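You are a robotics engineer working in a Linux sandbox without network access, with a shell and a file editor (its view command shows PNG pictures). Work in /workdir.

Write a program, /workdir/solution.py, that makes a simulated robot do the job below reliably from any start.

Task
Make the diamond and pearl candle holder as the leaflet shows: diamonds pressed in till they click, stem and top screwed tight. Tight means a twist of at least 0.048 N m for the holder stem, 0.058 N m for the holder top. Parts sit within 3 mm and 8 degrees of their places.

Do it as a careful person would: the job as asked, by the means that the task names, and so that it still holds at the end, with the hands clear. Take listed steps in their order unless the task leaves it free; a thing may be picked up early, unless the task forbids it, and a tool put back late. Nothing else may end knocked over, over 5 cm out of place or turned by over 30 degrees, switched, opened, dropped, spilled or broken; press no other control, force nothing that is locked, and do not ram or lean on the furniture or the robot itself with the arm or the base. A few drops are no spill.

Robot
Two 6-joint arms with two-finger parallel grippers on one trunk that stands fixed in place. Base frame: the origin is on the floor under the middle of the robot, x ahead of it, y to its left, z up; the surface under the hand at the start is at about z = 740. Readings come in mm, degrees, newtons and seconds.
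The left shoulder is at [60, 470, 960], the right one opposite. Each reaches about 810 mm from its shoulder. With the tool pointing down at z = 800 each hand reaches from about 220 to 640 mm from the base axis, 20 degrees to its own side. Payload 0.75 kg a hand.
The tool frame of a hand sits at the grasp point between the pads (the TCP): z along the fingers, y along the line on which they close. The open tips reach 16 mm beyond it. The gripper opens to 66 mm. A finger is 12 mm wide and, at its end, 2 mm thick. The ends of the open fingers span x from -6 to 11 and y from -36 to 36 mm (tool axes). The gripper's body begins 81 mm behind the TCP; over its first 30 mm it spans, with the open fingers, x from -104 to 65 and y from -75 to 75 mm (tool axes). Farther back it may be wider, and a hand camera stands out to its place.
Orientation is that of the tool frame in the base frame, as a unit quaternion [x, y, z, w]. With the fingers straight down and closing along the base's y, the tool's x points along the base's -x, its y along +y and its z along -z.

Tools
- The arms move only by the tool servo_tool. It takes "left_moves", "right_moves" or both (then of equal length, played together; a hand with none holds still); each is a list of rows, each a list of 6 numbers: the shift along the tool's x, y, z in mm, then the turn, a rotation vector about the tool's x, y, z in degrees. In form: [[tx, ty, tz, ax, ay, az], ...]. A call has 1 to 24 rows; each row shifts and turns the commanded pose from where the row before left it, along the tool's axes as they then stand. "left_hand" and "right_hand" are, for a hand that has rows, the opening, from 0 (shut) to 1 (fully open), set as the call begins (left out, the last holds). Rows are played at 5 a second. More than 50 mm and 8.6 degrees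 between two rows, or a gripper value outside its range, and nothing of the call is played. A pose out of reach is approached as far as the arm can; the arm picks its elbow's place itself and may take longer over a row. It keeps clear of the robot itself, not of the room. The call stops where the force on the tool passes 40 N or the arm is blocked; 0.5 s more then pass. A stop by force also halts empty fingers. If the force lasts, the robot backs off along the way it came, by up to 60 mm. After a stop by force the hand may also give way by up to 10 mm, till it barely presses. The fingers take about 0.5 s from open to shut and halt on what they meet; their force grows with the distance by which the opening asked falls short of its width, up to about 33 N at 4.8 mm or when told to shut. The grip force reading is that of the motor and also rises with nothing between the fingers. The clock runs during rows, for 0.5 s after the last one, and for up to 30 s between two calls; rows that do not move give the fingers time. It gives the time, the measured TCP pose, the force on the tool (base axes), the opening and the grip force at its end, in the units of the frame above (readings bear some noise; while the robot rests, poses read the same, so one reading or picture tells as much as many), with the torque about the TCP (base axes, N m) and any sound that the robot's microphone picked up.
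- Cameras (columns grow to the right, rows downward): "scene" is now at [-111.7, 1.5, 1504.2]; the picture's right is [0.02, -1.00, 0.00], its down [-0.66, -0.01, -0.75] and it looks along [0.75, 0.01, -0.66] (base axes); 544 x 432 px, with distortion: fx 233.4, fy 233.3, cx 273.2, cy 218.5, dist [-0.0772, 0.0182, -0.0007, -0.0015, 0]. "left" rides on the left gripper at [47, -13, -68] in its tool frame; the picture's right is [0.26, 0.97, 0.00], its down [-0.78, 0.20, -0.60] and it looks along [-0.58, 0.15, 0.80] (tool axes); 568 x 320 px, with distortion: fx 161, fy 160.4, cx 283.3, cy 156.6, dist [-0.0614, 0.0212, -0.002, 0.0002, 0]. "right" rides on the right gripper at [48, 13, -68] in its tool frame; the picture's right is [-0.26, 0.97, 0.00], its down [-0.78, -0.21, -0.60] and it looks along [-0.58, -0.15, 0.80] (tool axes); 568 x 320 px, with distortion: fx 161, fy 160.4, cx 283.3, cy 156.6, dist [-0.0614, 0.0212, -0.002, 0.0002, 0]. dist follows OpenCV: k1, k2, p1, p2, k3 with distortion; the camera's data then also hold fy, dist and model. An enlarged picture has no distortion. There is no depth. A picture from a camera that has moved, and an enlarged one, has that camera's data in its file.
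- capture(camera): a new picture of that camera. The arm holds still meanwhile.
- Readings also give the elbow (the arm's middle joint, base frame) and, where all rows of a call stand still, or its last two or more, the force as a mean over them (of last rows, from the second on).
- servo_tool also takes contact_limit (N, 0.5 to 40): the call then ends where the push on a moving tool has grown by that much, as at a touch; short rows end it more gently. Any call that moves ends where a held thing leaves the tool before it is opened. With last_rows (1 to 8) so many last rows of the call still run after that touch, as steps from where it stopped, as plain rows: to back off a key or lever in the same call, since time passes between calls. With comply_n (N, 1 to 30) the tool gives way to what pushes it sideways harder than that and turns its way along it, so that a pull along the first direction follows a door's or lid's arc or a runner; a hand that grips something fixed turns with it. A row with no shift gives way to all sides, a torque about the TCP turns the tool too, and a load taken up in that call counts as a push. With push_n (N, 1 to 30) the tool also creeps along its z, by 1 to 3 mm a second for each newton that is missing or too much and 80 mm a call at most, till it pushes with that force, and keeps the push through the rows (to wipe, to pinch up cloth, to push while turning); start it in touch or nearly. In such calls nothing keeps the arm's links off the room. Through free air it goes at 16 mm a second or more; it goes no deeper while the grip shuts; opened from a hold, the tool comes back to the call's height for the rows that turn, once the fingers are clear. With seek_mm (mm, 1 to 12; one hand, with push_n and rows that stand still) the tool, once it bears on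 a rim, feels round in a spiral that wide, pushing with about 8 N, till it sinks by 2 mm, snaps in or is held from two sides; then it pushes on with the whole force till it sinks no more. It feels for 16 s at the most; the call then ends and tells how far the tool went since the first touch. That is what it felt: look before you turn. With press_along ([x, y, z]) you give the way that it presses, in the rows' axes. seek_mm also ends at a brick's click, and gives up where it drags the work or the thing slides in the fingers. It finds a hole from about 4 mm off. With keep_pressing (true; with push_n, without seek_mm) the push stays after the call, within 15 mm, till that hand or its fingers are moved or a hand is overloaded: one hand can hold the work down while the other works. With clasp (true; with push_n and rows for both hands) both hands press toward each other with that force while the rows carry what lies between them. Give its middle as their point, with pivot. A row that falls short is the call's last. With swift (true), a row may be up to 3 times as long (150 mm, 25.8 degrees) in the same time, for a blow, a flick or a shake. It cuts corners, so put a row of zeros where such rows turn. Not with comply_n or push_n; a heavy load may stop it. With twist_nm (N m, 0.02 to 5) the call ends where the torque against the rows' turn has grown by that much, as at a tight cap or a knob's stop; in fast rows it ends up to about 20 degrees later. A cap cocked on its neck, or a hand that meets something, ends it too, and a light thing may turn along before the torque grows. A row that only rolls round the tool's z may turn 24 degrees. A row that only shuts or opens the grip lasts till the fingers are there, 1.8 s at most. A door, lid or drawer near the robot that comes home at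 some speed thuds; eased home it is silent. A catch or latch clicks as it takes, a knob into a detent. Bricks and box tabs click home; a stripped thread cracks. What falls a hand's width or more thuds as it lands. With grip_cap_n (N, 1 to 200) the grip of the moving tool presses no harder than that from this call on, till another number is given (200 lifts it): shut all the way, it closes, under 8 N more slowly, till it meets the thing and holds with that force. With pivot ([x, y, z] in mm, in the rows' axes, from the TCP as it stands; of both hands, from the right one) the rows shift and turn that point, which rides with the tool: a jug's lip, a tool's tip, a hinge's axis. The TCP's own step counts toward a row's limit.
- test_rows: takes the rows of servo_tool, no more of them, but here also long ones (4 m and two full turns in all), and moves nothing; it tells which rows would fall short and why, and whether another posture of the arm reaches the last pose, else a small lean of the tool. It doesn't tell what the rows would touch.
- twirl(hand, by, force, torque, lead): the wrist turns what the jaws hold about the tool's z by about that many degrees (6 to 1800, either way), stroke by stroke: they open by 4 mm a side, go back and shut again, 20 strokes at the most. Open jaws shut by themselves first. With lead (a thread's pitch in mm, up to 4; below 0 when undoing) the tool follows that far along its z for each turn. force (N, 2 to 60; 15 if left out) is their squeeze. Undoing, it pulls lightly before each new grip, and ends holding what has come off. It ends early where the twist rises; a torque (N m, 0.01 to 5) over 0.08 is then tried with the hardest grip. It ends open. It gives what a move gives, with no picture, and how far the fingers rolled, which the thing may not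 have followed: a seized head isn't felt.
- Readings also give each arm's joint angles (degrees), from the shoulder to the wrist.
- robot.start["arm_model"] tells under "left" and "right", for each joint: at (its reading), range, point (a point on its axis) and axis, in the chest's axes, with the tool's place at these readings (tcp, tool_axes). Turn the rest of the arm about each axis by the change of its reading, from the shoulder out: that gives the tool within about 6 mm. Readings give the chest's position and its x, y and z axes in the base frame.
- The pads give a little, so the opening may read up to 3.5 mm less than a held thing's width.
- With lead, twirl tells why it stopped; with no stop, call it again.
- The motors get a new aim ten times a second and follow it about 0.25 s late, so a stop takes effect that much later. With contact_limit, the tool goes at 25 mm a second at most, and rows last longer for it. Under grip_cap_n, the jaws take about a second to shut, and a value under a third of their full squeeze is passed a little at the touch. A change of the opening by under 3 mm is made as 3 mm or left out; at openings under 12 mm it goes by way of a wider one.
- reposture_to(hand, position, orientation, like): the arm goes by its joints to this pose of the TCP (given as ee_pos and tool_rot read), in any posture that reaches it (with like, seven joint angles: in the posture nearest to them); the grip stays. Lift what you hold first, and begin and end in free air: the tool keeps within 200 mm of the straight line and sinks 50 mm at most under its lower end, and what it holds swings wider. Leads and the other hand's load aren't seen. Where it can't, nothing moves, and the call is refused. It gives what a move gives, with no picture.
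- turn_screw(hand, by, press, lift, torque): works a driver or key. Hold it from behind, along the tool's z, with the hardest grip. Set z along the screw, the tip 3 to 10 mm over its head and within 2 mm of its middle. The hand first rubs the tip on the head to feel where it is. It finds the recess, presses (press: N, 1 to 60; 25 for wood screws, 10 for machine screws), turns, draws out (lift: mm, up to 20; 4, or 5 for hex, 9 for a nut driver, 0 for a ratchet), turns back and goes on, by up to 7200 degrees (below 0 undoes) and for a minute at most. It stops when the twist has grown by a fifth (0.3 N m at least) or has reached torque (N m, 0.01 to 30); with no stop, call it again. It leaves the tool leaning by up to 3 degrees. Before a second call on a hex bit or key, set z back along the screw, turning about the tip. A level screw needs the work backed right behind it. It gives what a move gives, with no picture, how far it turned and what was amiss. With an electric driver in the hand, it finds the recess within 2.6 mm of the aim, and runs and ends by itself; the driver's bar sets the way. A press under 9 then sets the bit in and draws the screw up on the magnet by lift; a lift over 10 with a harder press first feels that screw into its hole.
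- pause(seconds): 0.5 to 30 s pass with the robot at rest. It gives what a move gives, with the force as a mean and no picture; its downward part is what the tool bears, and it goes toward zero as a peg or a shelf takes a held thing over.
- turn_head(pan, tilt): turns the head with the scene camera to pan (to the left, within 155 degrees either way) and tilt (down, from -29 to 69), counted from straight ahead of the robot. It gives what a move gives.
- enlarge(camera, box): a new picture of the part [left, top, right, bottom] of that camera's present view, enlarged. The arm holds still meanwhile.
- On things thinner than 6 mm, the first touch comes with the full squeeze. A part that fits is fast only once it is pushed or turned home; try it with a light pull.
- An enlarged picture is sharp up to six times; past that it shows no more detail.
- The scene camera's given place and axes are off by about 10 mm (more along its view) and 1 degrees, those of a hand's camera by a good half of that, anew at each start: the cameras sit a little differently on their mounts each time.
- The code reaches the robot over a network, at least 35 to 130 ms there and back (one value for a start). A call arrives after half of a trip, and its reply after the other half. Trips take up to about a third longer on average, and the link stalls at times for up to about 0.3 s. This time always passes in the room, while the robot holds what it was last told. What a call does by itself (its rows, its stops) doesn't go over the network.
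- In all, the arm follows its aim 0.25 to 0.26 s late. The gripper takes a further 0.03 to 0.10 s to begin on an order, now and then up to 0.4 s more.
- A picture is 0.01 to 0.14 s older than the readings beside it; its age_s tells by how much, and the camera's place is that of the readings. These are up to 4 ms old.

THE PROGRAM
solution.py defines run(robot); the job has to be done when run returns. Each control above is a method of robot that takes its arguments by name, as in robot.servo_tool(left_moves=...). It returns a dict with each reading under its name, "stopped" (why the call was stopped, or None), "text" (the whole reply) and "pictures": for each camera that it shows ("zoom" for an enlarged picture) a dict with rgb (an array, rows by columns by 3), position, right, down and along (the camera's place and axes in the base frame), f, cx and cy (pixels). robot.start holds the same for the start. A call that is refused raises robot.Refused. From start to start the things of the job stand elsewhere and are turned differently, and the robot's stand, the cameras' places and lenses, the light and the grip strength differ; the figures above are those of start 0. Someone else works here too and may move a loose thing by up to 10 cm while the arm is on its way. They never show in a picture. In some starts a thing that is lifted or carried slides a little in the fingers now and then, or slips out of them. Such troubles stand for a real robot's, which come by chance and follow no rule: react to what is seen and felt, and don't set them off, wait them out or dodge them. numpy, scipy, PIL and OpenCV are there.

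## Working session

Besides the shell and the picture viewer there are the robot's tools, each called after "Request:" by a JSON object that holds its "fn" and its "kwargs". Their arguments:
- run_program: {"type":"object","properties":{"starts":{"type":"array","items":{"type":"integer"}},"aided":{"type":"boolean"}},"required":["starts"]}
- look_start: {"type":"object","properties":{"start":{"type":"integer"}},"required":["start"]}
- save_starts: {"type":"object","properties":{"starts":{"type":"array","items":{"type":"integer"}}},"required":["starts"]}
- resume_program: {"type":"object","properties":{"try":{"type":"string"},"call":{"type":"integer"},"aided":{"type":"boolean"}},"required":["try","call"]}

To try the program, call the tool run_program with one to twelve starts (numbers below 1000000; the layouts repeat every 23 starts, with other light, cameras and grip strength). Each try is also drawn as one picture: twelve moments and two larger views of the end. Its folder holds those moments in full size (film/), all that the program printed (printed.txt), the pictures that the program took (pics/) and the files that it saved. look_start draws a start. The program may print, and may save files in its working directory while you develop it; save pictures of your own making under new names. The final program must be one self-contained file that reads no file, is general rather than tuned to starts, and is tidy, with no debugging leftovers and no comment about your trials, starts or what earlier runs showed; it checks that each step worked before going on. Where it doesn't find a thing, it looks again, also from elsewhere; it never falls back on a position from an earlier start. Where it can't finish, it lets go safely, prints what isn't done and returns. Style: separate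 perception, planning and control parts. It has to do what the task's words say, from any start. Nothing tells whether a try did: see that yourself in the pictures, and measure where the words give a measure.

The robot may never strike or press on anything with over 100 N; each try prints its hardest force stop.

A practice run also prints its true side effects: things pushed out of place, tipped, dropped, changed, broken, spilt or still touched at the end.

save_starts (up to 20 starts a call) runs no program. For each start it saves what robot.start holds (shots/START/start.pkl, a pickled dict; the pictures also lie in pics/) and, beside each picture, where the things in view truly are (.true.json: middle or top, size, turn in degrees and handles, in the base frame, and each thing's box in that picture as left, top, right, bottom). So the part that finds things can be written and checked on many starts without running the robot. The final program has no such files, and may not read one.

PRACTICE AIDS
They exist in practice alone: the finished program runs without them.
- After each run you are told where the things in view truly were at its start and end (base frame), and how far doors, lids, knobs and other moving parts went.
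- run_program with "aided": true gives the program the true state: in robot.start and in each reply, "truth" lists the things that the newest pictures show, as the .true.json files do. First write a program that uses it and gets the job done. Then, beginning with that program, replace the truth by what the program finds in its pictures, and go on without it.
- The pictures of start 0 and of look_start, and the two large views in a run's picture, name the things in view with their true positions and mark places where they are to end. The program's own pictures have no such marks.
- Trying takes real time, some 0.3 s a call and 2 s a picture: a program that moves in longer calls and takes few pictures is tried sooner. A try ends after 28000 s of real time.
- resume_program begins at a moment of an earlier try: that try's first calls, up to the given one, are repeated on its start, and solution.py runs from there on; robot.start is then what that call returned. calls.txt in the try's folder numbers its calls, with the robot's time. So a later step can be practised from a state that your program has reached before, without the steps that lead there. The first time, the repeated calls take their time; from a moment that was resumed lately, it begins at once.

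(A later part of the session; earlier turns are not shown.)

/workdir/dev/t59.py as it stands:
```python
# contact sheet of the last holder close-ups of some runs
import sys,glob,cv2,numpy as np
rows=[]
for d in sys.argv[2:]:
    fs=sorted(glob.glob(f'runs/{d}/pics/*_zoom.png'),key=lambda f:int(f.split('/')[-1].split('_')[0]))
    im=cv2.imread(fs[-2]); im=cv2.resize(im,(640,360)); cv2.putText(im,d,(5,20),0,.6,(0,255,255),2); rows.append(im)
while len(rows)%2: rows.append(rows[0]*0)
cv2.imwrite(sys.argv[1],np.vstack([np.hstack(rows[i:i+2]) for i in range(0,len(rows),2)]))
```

View /tmp/a.png

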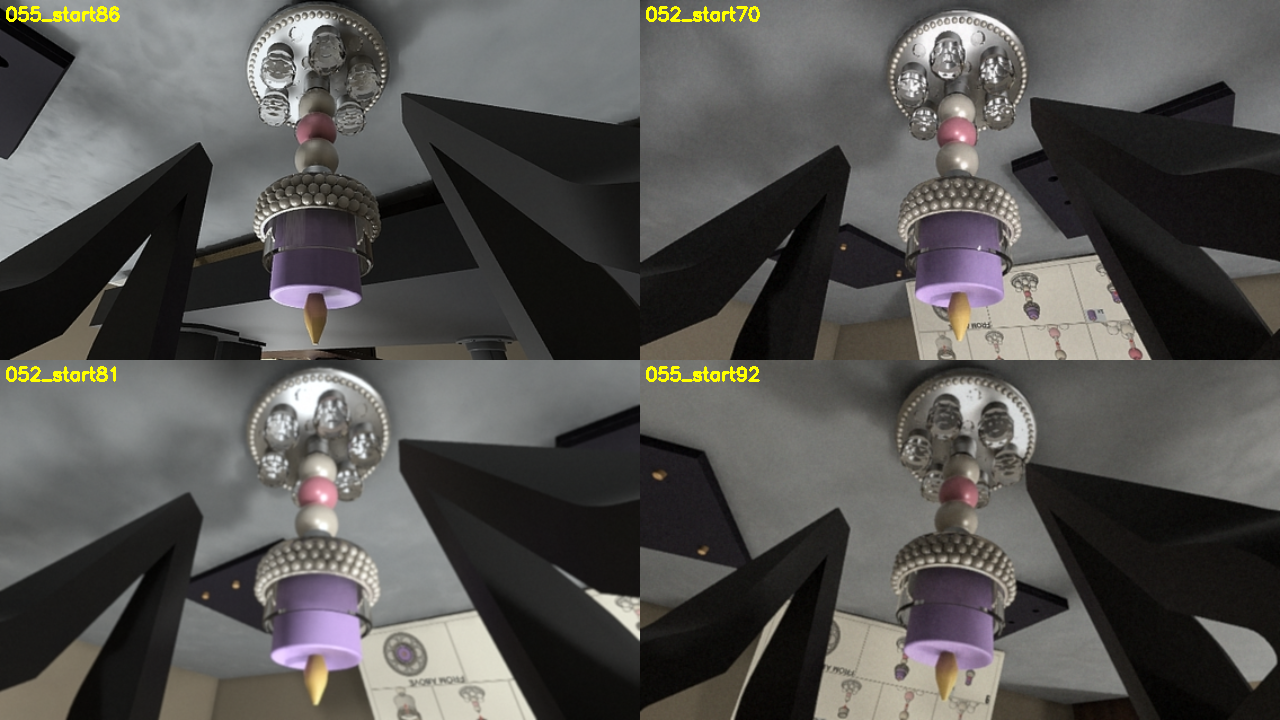

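Request:
{"fn": "run_program", "kwargs": {"starts": [93,96,97,99,100,101,102,104]}}

```text
start 93: the program ran to its end; ended at 1504 s after 795 calls; force stops 0; side effects: none; picture: runs/056_start93/film.png
truly, at the start (base frame, mm): holder foot middle [555.0, -148.0, 749.0], turned 65.0 degrees; large white pearl middle [465.0, -290.0, 762.0], turned -90.0 degrees; large pink pearl middle [465.0, -350.0, 762.0], turned -90.0 degrees; large white pearl middle [557.0, -350.0, 762.0], turned 107.0 degrees; pearl band middle [582.0, -436.0, 759.0], turned 29.0 degrees; votive candle middle [462.0, -491.0, 767.0], turned 34.0 degrees; large diamond middle [508.0, 174.0, 750.0], turned 160.0 degrees; large diamond middle [409.0, -14.0, 750.0], turned 147.0 degrees; large diamond middle [465.0, 18.0, 761.0], turned -90.0 degrees; large diamond middle [556.0, 243.0, 750.0], turned 74.0 degrees; large diamond middle [515.0, 70.0, 761.0], turned -90.0 degrees; large diamond middle [531.0, -36.0, 749.0], turned -131.0 degrees; holder stem middle [575.0, 70.0, 793.0], turned -90.0 degrees; holder top middle [541.0, -286.0, 776.0], turned 99.0 degrees; diamond stand middle [520.0, 70.0, 747.0], turned -90.0 degrees; pearl stand middle [535.0, -350.0, 750.0], turned -90.0 degrees
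truly, at the end (base frame, mm): holder foot middle [325.0, -6.0, 749.0], turned 99.0 degrees; large white pearl middle [325.0, -7.0, 778.0], turned -38.0 degrees; large pink pearl middle [325.0, -7.0, 799.0], turned -32.0 degrees; large white pearl middle [325.0, -7.0, 820.0], turned 162.0 degrees; pearl band middle [326.0, -7.0, 857.0], turned 89.0 degrees; votive candle middle [324.0, -7.0, 878.0], turned 150.0 degrees; large diamond middle [354.0, -18.0, 763.0], turned 81.0 degrees; large diamond middle [349.0, 13.0, 763.0], turned -106.0 degrees; large diamond middle [329.0, -37.0, 763.0], turned -128.0 degrees; large diamond middle [296.0, 5.0, 763.0], turned 49.0 degrees; large diamond middle [301.0, -26.0, 763.0], turned -99.0 degrees; large diamond middle [320.0, 24.0, 763.0], turned 151.0 degrees; holder stem middle [325.0, -6.0, 794.0], turned -130.0 degrees; holder top middle [325.0, -6.0, 854.0], turned 122.0 degrees; pearl stand middle [535.0, -350.0, 750.0], turned -90.0 degrees
The candle holder is made.

start 96: the program ran to its end; ended at 1664 s after 841 calls; force stops 0; side effects: none; picture: runs/056_start96/film.png
truly, at the start (base frame, mm): holder foot middle [574.0, -21.0, 749.0], turned -48.0 degrees; large white pearl middle [536.0, -212.0, 762.0], turned -114.0 degrees; large pink pearl middle [500.0, -381.0, 751.0], turned -54.0 degrees; large white pearl middle [565.0, -319.0, 762.0], turned 3.0 degrees; pearl band middle [639.0, -384.0, 747.0], turned 135.0 degrees; votive candle middle [598.0, -241.0, 779.0], turned -41.0 degrees; large diamond middle [588.0, 277.0, 750.0], turned 6.0 degrees; large diamond middle [515.0, 170.0, 761.0], turned -90.0 degrees; large diamond middle [515.0, 118.0, 761.0], turned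 -90.0 degrees; large diamond middle [559.0, 334.0, 750.0], turned 111.0 degrees; large diamond middle [475.0, 126.0, 754.0], turned -168.0 degrees; large diamond middle [639.0, 27.0, 750.0], turned 83.0 degrees; holder stem middle [625.0, 170.0, 793.0], turned -90.0 degrees; holder top middle [623.0, -164.0, 776.0], turned -59.0 degrees; diamond stand middle [570.0, 170.0, 747.0], turned -90.0 degrees; pearl stand middle [589.0, -254.0, 750.0], turned -91.0 degrees
truly, at the end (base frame, mm): holder foot middle [350.0, -10.0, 749.0], turned -44.0 degrees; large white pearl middle [350.0, -10.0, 778.0], turned -91.0 degrees; large pink pearl middle [350.0, -10.0, 799.0], turned -48.0 degrees; large white pearl middle [350.0, -11.0, 820.0], turned 5.0 degrees; pearl band middle [350.0, -10.0, 857.0], turned -172.0 degrees; votive candle middle [351.0, -8.0, 878.0], turned -6.0 degrees; large diamond middle [320.0, -19.0, 763.0], turned 79.0 degrees; large diamond middle [342.0, -40.0, 763.0], turned -113.0 degrees; large diamond middle [379.0, -1.0, 763.0], turned -148.0 degrees; large diamond middle [357.0, 20.0, 763.0], turned 83.0 degrees; large diamond middle [372.0, -32.0, 763.0], turned 83.0 degrees; large diamond middle [327.0, 11.0, 763.0], turned 76.0 degrees; holder stem middle [350.0, -10.0, 794.0], turned -143.0 degrees; holder top middle [350.0, -10.0, 854.0], turned 41.0 degrees; pearl stand middle [589.0, -254.0, 750.0], turned -91.0 degrees
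Trying again: reaching for the diamond: something is in the way
The candle holder is made.

start 97: the program ran to its end; ended at 1472 s after 808 calls; force stops 0; side effects: none; picture: runs/056_start97/film.png
truly, at the start (base frame, mm): holder foot middle [527.0, 37.0, 749.0], turned -88.0 degrees; large white pearl middle [514.0, -54.0, 751.0], turned 177.0 degrees; large pink pearl middle [395.0, -278.0, 750.0], turned 127.0 degrees; large white pearl middle [452.0, -327.0, 750.0], turned 86.0 degrees; pearl band middle [537.0, -269.0, 759.0], turned -150.0 degrees; votive candle middle [590.0, -192.0, 779.0], turned 135.0 degrees; large diamond middle [497.0, 352.0, 750.0], turned -9.0 degrees; large diamond middle [465.0, 220.0, 761.0], turned -90.0 degrees; large diamond middle [333.0, 171.0, 750.0], turned 5.0 degrees; large diamond middle [574.0, 340.0, 750.0], turned 53.0 degrees; large diamond middle [515.0, 220.0, 761.0], turned -90.0 degrees; large diamond middle [515.0, 168.0, 761.0], turned -90.0 degrees; holder stem middle [575.0, 220.0, 793.0], turned -90.0 degrees; holder top middle [569.0, -104.0, 776.0], turned -46.0 degrees; diamond stand middle [520.0, 220.0, 747.0], turned -90.0 degrees; pearl stand middle [535.0, -200.0, 750.0], turned -90.0 degrees
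truly, at the end (base frame, mm): holder foot middle [345.0, 0.0, 749.0], turned -97.0 degrees; large white pearl middle [345.0, -1.0, 820.0], turned 85.0 degrees; large pink pearl middle [345.0, -1.0, 799.0], turned 138.0 degrees; large white pearl middle [344.0, 0.0, 778.0], turned 140.0 degrees; pearl band middle [344.0, 0.0, 857.0], turned 168.0 degrees; votive candle middle [343.0, 1.0, 878.0], turned 156.0 degrees; large diamond middle [373.0, 12.0, 763.0], turned 64.0 degrees; large diamond middle [369.0, -19.0, 763.0], turned -39.0 degrees; large diamond middle [341.0, -31.0, 763.0], turned 178.0 degrees; large diamond middle [320.0, 19.0, 763.0], turned 6.0 degrees; large diamond middle [348.0, 31.0, 763.0], turned -105.0 degrees; large diamond middle [316.0, -12.0, 763.0], turned -76.0 degrees; holder stem middle [345.0, 0.0, 794.0], turned -121.0 degrees; holder top middle [345.0, 0.0, 854.0], turned -24.0 degrees; diamond stand middle [523.0, 220.0, 747.0], turned -89.0 degrees; pearl stand middle [535.0, -200.0, 750.0], turned -90.0 degrees
The candle holder is made.

start 99: the program ran to its end; ended at 1600 s after 826 calls; force stops 0; side effects: none; picture: runs/056_start99/film.png
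truly, at the start (base frame, mm): holder foot middle [504.0, -50.0, 749.0], turned -90.0 degrees; large white pearl middle [465.0, -158.0, 762.0], turned 127.0 degrees; large pink pearl middle [520.0, -259.0, 762.0], turned 60.0 degrees; large white pearl middle [452.0, -254.0, 762.0], turned 163.0 degrees; pearl band middle [604.0, -348.0, 759.0], turned -104.0 degrees; votive candle middle [454.0, -396.0, 758.0], turned -179.0 degrees; large diamond middle [438.0, 305.0, 750.0], turned 150.0 degrees; large diamond middle [410.0, 149.0, 753.0], turned -149.0 degrees; large diamond middle [465.0, 118.0, 761.0], turned -90.0 degrees; large diamond middle [486.0, 312.0, 750.0], turned 67.0 degrees; large diamond middle [515.0, 170.0, 761.0], turned -90.0 degrees; large diamond middle [543.0, 47.0, 750.0], turned 117.0 degrees; holder stem middle [575.0, 170.0, 793.0], turned -90.0 degrees; holder top middle [535.0, -154.0, 776.0], turned 155.0 degrees; diamond stand middle [520.0, 170.0, 747.0], turned -90.0 degrees; pearl stand middle [535.0, -250.0, 750.0], turned -90.0 degrees
truly, at the end (base frame, mm): holder foot middle [340.0, -7.0, 749.0], turned -81.0 degrees; large white pearl middle [340.0, -7.0, 820.0], turned 144.0 degrees; large pink pearl middle [340.0, -7.0, 799.0], turned 89.0 degrees; large white pearl middle [340.0, -8.0, 778.0], turned 111.0 degrees; pearl band middle [340.0, -7.0, 857.0], turned -66.0 degrees; votive candle middle [341.0, -7.0, 878.0], turned -155.0 degrees; large diamond middle [369.0, -19.0, 763.0], turned 82.0 degrees; large diamond middle [345.0, -38.0, 763.0], turned 71.0 degrees; large diamond middle [316.0, -27.0, 763.0], turned -115.0 degrees; large diamond middle [364.0, 12.0, 763.0], turned 59.0 degrees; large diamond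 middle [311.0, 4.0, 763.0], turned -154.0 degrees; large diamond middle [335.0, 23.0, 763.0], turned -174.0 degrees; holder stem middle [340.0, -7.0, 794.0], turned -112.0 degrees; holder top middle [340.0, -7.0, 854.0], turned 149.0 degrees; pearl stand middle [535.0, -258.0, 750.0], turned -88.0 degrees
The candle holder is made.

start 100: the program ran to its end; ended at 1684 s after 872 calls; force stops 0; side effects: none; picture: runs/056_start100/film.png
truly, at the start (base frame, mm): holder foot middle [512.0, -13.0, 749.0], turned 90.0 degrees; large white pearl middle [647.0, -191.0, 750.0], turned -86.0 degrees; large pink pearl middle [508.0, -303.0, 762.0], turned -15.0 degrees; large white pearl middle [600.0, -383.0, 750.0], turned 141.0 degrees; pearl band middle [443.0, -361.0, 754.0], turned -73.0 degrees; votive candle middle [516.0, -408.0, 767.0], turned 157.0 degrees; large diamond middle [602.0, 287.0, 750.0], turned -83.0 degrees; large diamond middle [407.0, 227.0, 749.0], turned 176.0 degrees; large diamond middle [613.0, 156.0, 753.0], turned -30.0 degrees; large diamond middle [494.0, 314.0, 750.0], turned -156.0 degrees; large diamond middle [454.0, 67.0, 753.0], turned -92.0 degrees; large diamond middle [595.0, 40.0, 750.0], turned 103.0 degrees; holder stem middle [575.0, 170.0, 793.0], turned -90.0 degrees; holder top middle [570.0, -152.0, 776.0], turned -44.0 degrees; diamond stand middle [520.0, 170.0, 747.0], turned -90.0 degrees; pearl stand middle [535.0, -250.0, 750.0], turned -90.0 degrees
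truly, at the end (base frame, mm): holder foot middle [348.0, -9.0, 749.0], turned 96.0 degrees; large white pearl middle [349.0, -9.0, 819.0], turned -71.0 degrees; large pink pearl middle [348.0, -9.0, 799.0], turned -1.0 degrees; large white pearl middle [348.0, -9.0, 778.0], turned -111.0 degrees; pearl band middle [348.0, -10.0, 857.0], turned -60.0 degrees; votive candle middle [348.0, -10.0, 877.0], turned 174.0 degrees; large diamond middle [320.0, 3.0, 763.0], turned 64.0 degrees; large diamond middle [351.0, -40.0, 763.0], turned -38.0 degrees; large diamond middle [345.0, 22.0, 763.0], turned -141.0 degrees; large diamond middle [373.0, 9.0, 763.0], turned 68.0 degrees; large diamond middle [376.0, -22.0, 763.0], turned -107.0 degrees; large diamond middle [323.0, -27.0, 763.0], turned 154.0 degrees; holder stem middle [348.0, -9.0, 794.0], turned -128.0 degrees; holder top middle [348.0, -9.0, 854.0], turned -86.0 degrees; pearl stand middle [535.0, -250.0, 750.0], turned -90.0 degrees; diamond stand middle [519.0, 170.0, 747.0], turned -90.0 degrees
The candle holder is made.

start 101: the program ran to its end; ended at 1482 s after 799 calls; force stops 0; side effects: none; picture: runs/056_start101/film.png
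truly, at the start (base frame, mm): holder foot middle [498.0, 15.0, 749.0], turned -37.0 degrees; large white pearl middle [515.0, -171.0, 762.0], turned -21.0 degrees; large pink pearl middle [556.0, -317.0, 750.0], turned 121.0 degrees; large white pearl middle [636.0, -324.0, 750.0], turned 148.0 degrees; pearl band middle [486.0, -239.0, 759.0], turned -37.0 degrees; votive candle middle [579.0, -250.0, 779.0], turned 14.0 degrees; large diamond middle [592.0, 359.0, 750.0], turned 15.0 degrees; large diamond middle [442.0, 143.0, 749.0], turned -92.0 degrees; large diamond middle [506.0, 367.0, 750.0], turned -178.0 degrees; large diamond middle [565.0, 220.0, 761.0], turned -90.0 degrees; large diamond middle [643.0, -41.0, 750.0], turned -110.0 degrees; holder stem middle [625.0, 220.0, 793.0], turned -90.0 degrees; holder top middle [634.0, 31.0, 764.0], turned 93.0 degrees; diamond stand middle [570.0, 220.0, 747.0], turned -90.0 degrees
truly, at the end (base frame, mm): holder foot middle [348.0, 4.0, 749.0], turned -49.0 degrees; large white pearl middle [348.0, 4.0, 778.0], turned -34.0 degrees; large pink pearl middle [348.0, 4.0, 799.0], turned 121.0 degrees; pearl band middle [349.0, 4.0, 857.0], turned -110.0 degrees; votive candle middle [348.0, 4.0, 877.0], turned 49.0 degrees; large diamond middle [358.0, 33.0, 763.0], turned 58.0 degrees; large diamond middle [369.0, -19.0, 763.0], turned -107.0 degrees; large diamond middle [379.0, 10.0, 763.0], turned 178.0 degrees; large diamond middle [338.0, -25.0, 763.0], turned -178.0 degrees; large diamond middle [318.0, -2.0, 763.0], turned -94.0 degrees; large diamond middle [328.0, 27.0, 763.0], turned -139.0 degrees; holder stem middle [348.0, 4.0, 794.0], turned -149.0 degrees; holder top middle [348.0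, 4.0, 854.0], turned -136.0 degrees; diamond stand middle [570.0, 221.0, 747.0], turned -91.0 degrees
The candle holder is made.

start 102: the program ran to its end; ended at 1535 s after 823 calls; force stops 0; side effects: none; picture: runs/056_start102/film.png
truly, at the start (base frame, mm): holder foot middle [462.0, 63.0, 749.0], turned 98.0 degrees; large white pearl middle [500.0, -108.0, 762.0], turned 15.0 degrees; large pink pearl middle [482.0, -305.0, 750.0], turned -65.0 degrees; large white pearl middle [534.0, -307.0, 750.0], turned -13.0 degrees; pearl band middle [427.0, -160.0, 758.0], turned -29.0 degrees; votive candle middle [594.0, -232.0, 779.0], turned 118.0 degrees; large diamond middle [514.0, 414.0, 750.0], turned 104.0 degrees; large diamond middle [412.0, 186.0, 750.0], turned -42.0 degrees; large diamond middle [657.0, 241.0, 750.0], turned -65.0 degrees; large diamond middle [612.0, 380.0, 750.0], turned -24.0 degrees; large diamond middle [425.0, 353.0, 749.0], turned 123.0 degrees; large diamond middle [565.0, 143.0, 750.0], turned -9.0 degrees; holder stem middle [575.0, 270.0, 793.0], turned -90.0 degrees; holder top middle [573.0, -36.0, 764.0], turned -15.0 degrees; diamond stand middle [520.0, 270.0, 747.0], turned -90.0 degrees; pearl stand middle [531.0, -154.0, 750.0], turned -93.0 degrees
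truly, at the end (base frame, mm): holder foot middle [344.0, -8.0, 749.0], turned 74.0 degrees; large white pearl middle [344.0, -8.0, 778.0], turned 32.0 degrees; large pink pearl middle [344.0, -8.0, 799.0], turned -14.0 degrees; large white pearl middle [344.0, -8.0, 820.0], turned -52.0 degrees; pearl band middle [344.0, -7.0, 857.0], turned -22.0 degrees; votive candle middle [345.0, -6.0, 878.0], turned 162.0 degrees; large diamond middle [336.0, -38.0, 763.0], turned 158.0 degrees; large diamond middle [366.0, -30.0, 763.0], turned 78.0 degrees; large diamond middle [322.0, 14.0, 763.0], turned 41.0 degrees; large diamond middle [352.0, 22.0, 763.0], turned -180.0 degrees; large diamond middle [374.0, 0.0, 763.0], turned 115.0 degrees; large diamond middle [314.0, -16.0, 763.0], turned 84.0 degrees; holder stem middle [344.0, -8.0, 794.0], turned -36.0 degrees; holder top middle [344.0, -8.0, 854.0], turned -32.0 degrees; diamond stand middle [520.0, 268.0, 747.0], turned -89.0 degrees
The candle holder is made.

start 104: the program ran to its end; ended at 1704 s after 839 calls; force stops 0; side effects: none; picture: runs/056_start104/film.png
truly, at the start (base frame, mm): holder foot middle [534.0, 18.0, 749.0], turned -158.0 degrees; large white pearl middle [632.0, -184.0, 762.0], turned -9.0 degrees; large pink pearl middle [612.0, -328.0, 750.0], turned -150.0 degrees; large white pearl middle [531.0, -251.0, 762.0], turned -112.0 degrees; pearl band middle [551.0, -358.0, 747.0], turned -95.0 degrees; votive candle middle [451.0, -340.0, 758.0], turned 6.0 degrees; large diamond middle [519.0, 352.0, 750.0], turned 168.0 degrees; large diamond middle [499.0, 118.0, 750.0], turned -153.0 degrees; large diamond middle [341.0, 136.0, 750.0],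 turned 103.0 degrees; large diamond middle [604.0, 340.0, 749.0], turned -13.0 degrees; large diamond middle [515.0, 220.0, 761.0], turned -90.0 degrees; large diamond middle [551.0, 119.0, 750.0], turned 61.0 degrees; holder stem middle [575.0, 220.0, 793.0], turned -90.0 degrees; holder top middle [577.0, -105.0, 776.0], turned -21.0 degrees; diamond stand middle [520.0, 220.0, 747.0], turned -90.0 degrees; pearl stand middle [534.0, -186.0, 750.0], turned -88.0 degrees
truly, at the end (base frame, mm): holder foot middle [352.0, -7.0, 749.0], turned -167.0 degrees; large pink pearl middle [352.0, -8.0, 799.0], turned -97.0 degrees; large white pearl middle [352.0, -7.0, 778.0], turned -102.0 degrees; pearl band middle [352.0, -7.0, 857.0], turned -16.0 degrees; votive candle middle [353.0, -7.0, 878.0], turned 160.0 degrees; large diamond middle [382.0, 0.0, 763.0], turned 69.0 degrees; large diamond middle [361.0, 22.0, 763.0], turned 86.0 degrees; large diamond middle [373.0, -30.0, 763.0], turned 77.0 degrees; large diamond middle [331.0, 15.0, 763.0], turned -177.0 degrees; large diamond middle [343.0, -37.0, 763.0], turned -98.0 degrees; large diamond middle [322.0, -14.0, 763.0], turned 75.0 degrees; holder stem middle [352.0, -7.0, 794.0], turned -100.0 degrees; holder top middle [352.0, -7.0, 854.0], turned 11.0 degrees; diamond stand middle [520.0, 220.0, 747.0], turned -90.0 degrees; pearl stand middle [534.0, -186.0, 750.0], turned -88.0 degrees
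The candle holder is made.
```

```bash
cd /workdir; python3 dev/t59.py /tmp/a.png 056_start101 056_start104 056_start99 056_start100; md5sum solution.py runs/056_start104/solution.py; grep -nE "\bopen\(|pickle|imwrite|imread|truth|trace|TODO|sleep|start ?[0-9]|trial" solution.py; grep -nE "^(import|from) |print\(" solution.py; head -8 solution.py
```

```text
12327d0aa59309f4b7d76c205d5c4ebb  solution.py
12327d0aa59309f4b7d76c205d5c4ebb  runs/056_start104/solution.py
3:import math
4:from dataclasses import dataclass, field, replace
5:from functools import cached_property, lru_cache
6:from itertools import islice
8:import cv2
9:import numpy as np
10:from scipy.spatial.transform import Rotation
2765:                print("Trying again:", trouble)
2771:        print("Not done: " + ", ".join(undone) if undone else "The candle holder is made.")
2797:                print("While clearing the hands:", trouble)
"""Assembles the diamond and pearl candle holder."""

import math
from dataclasses import dataclass, field, replace
from functools import cached_property, lru_cache
from itertools import islice

import cv2
```

View /tmp/a.png

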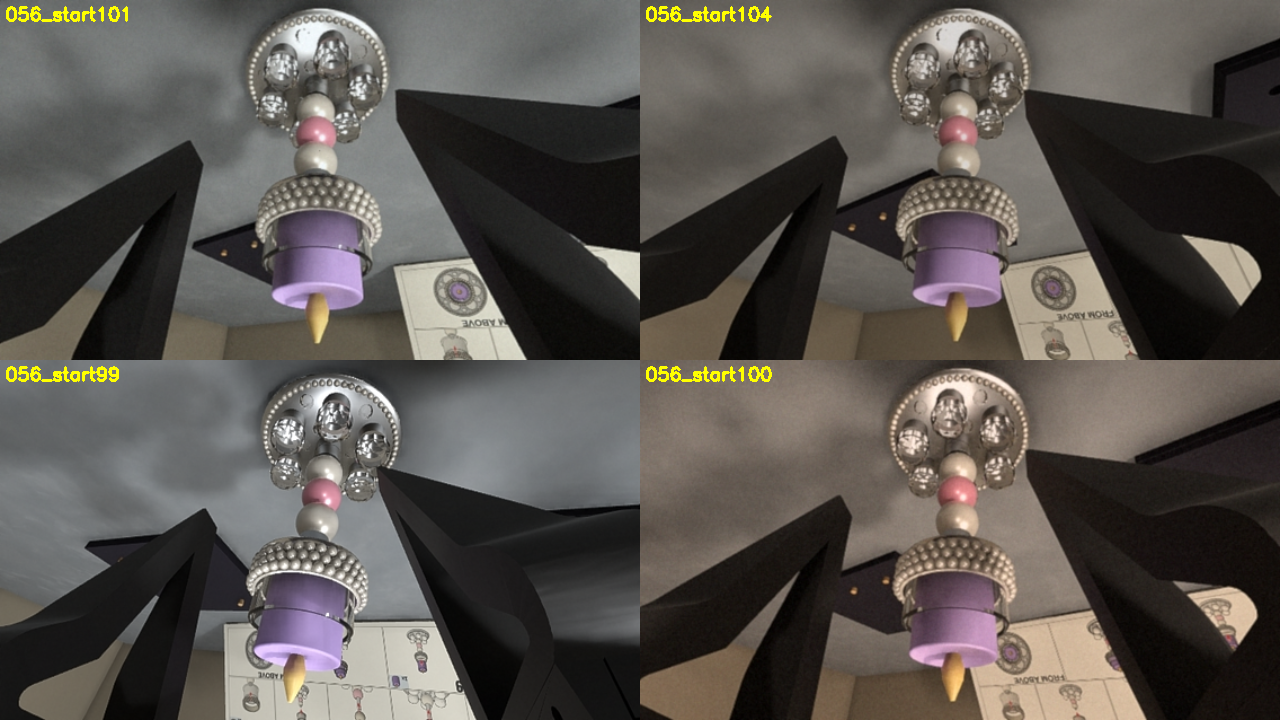

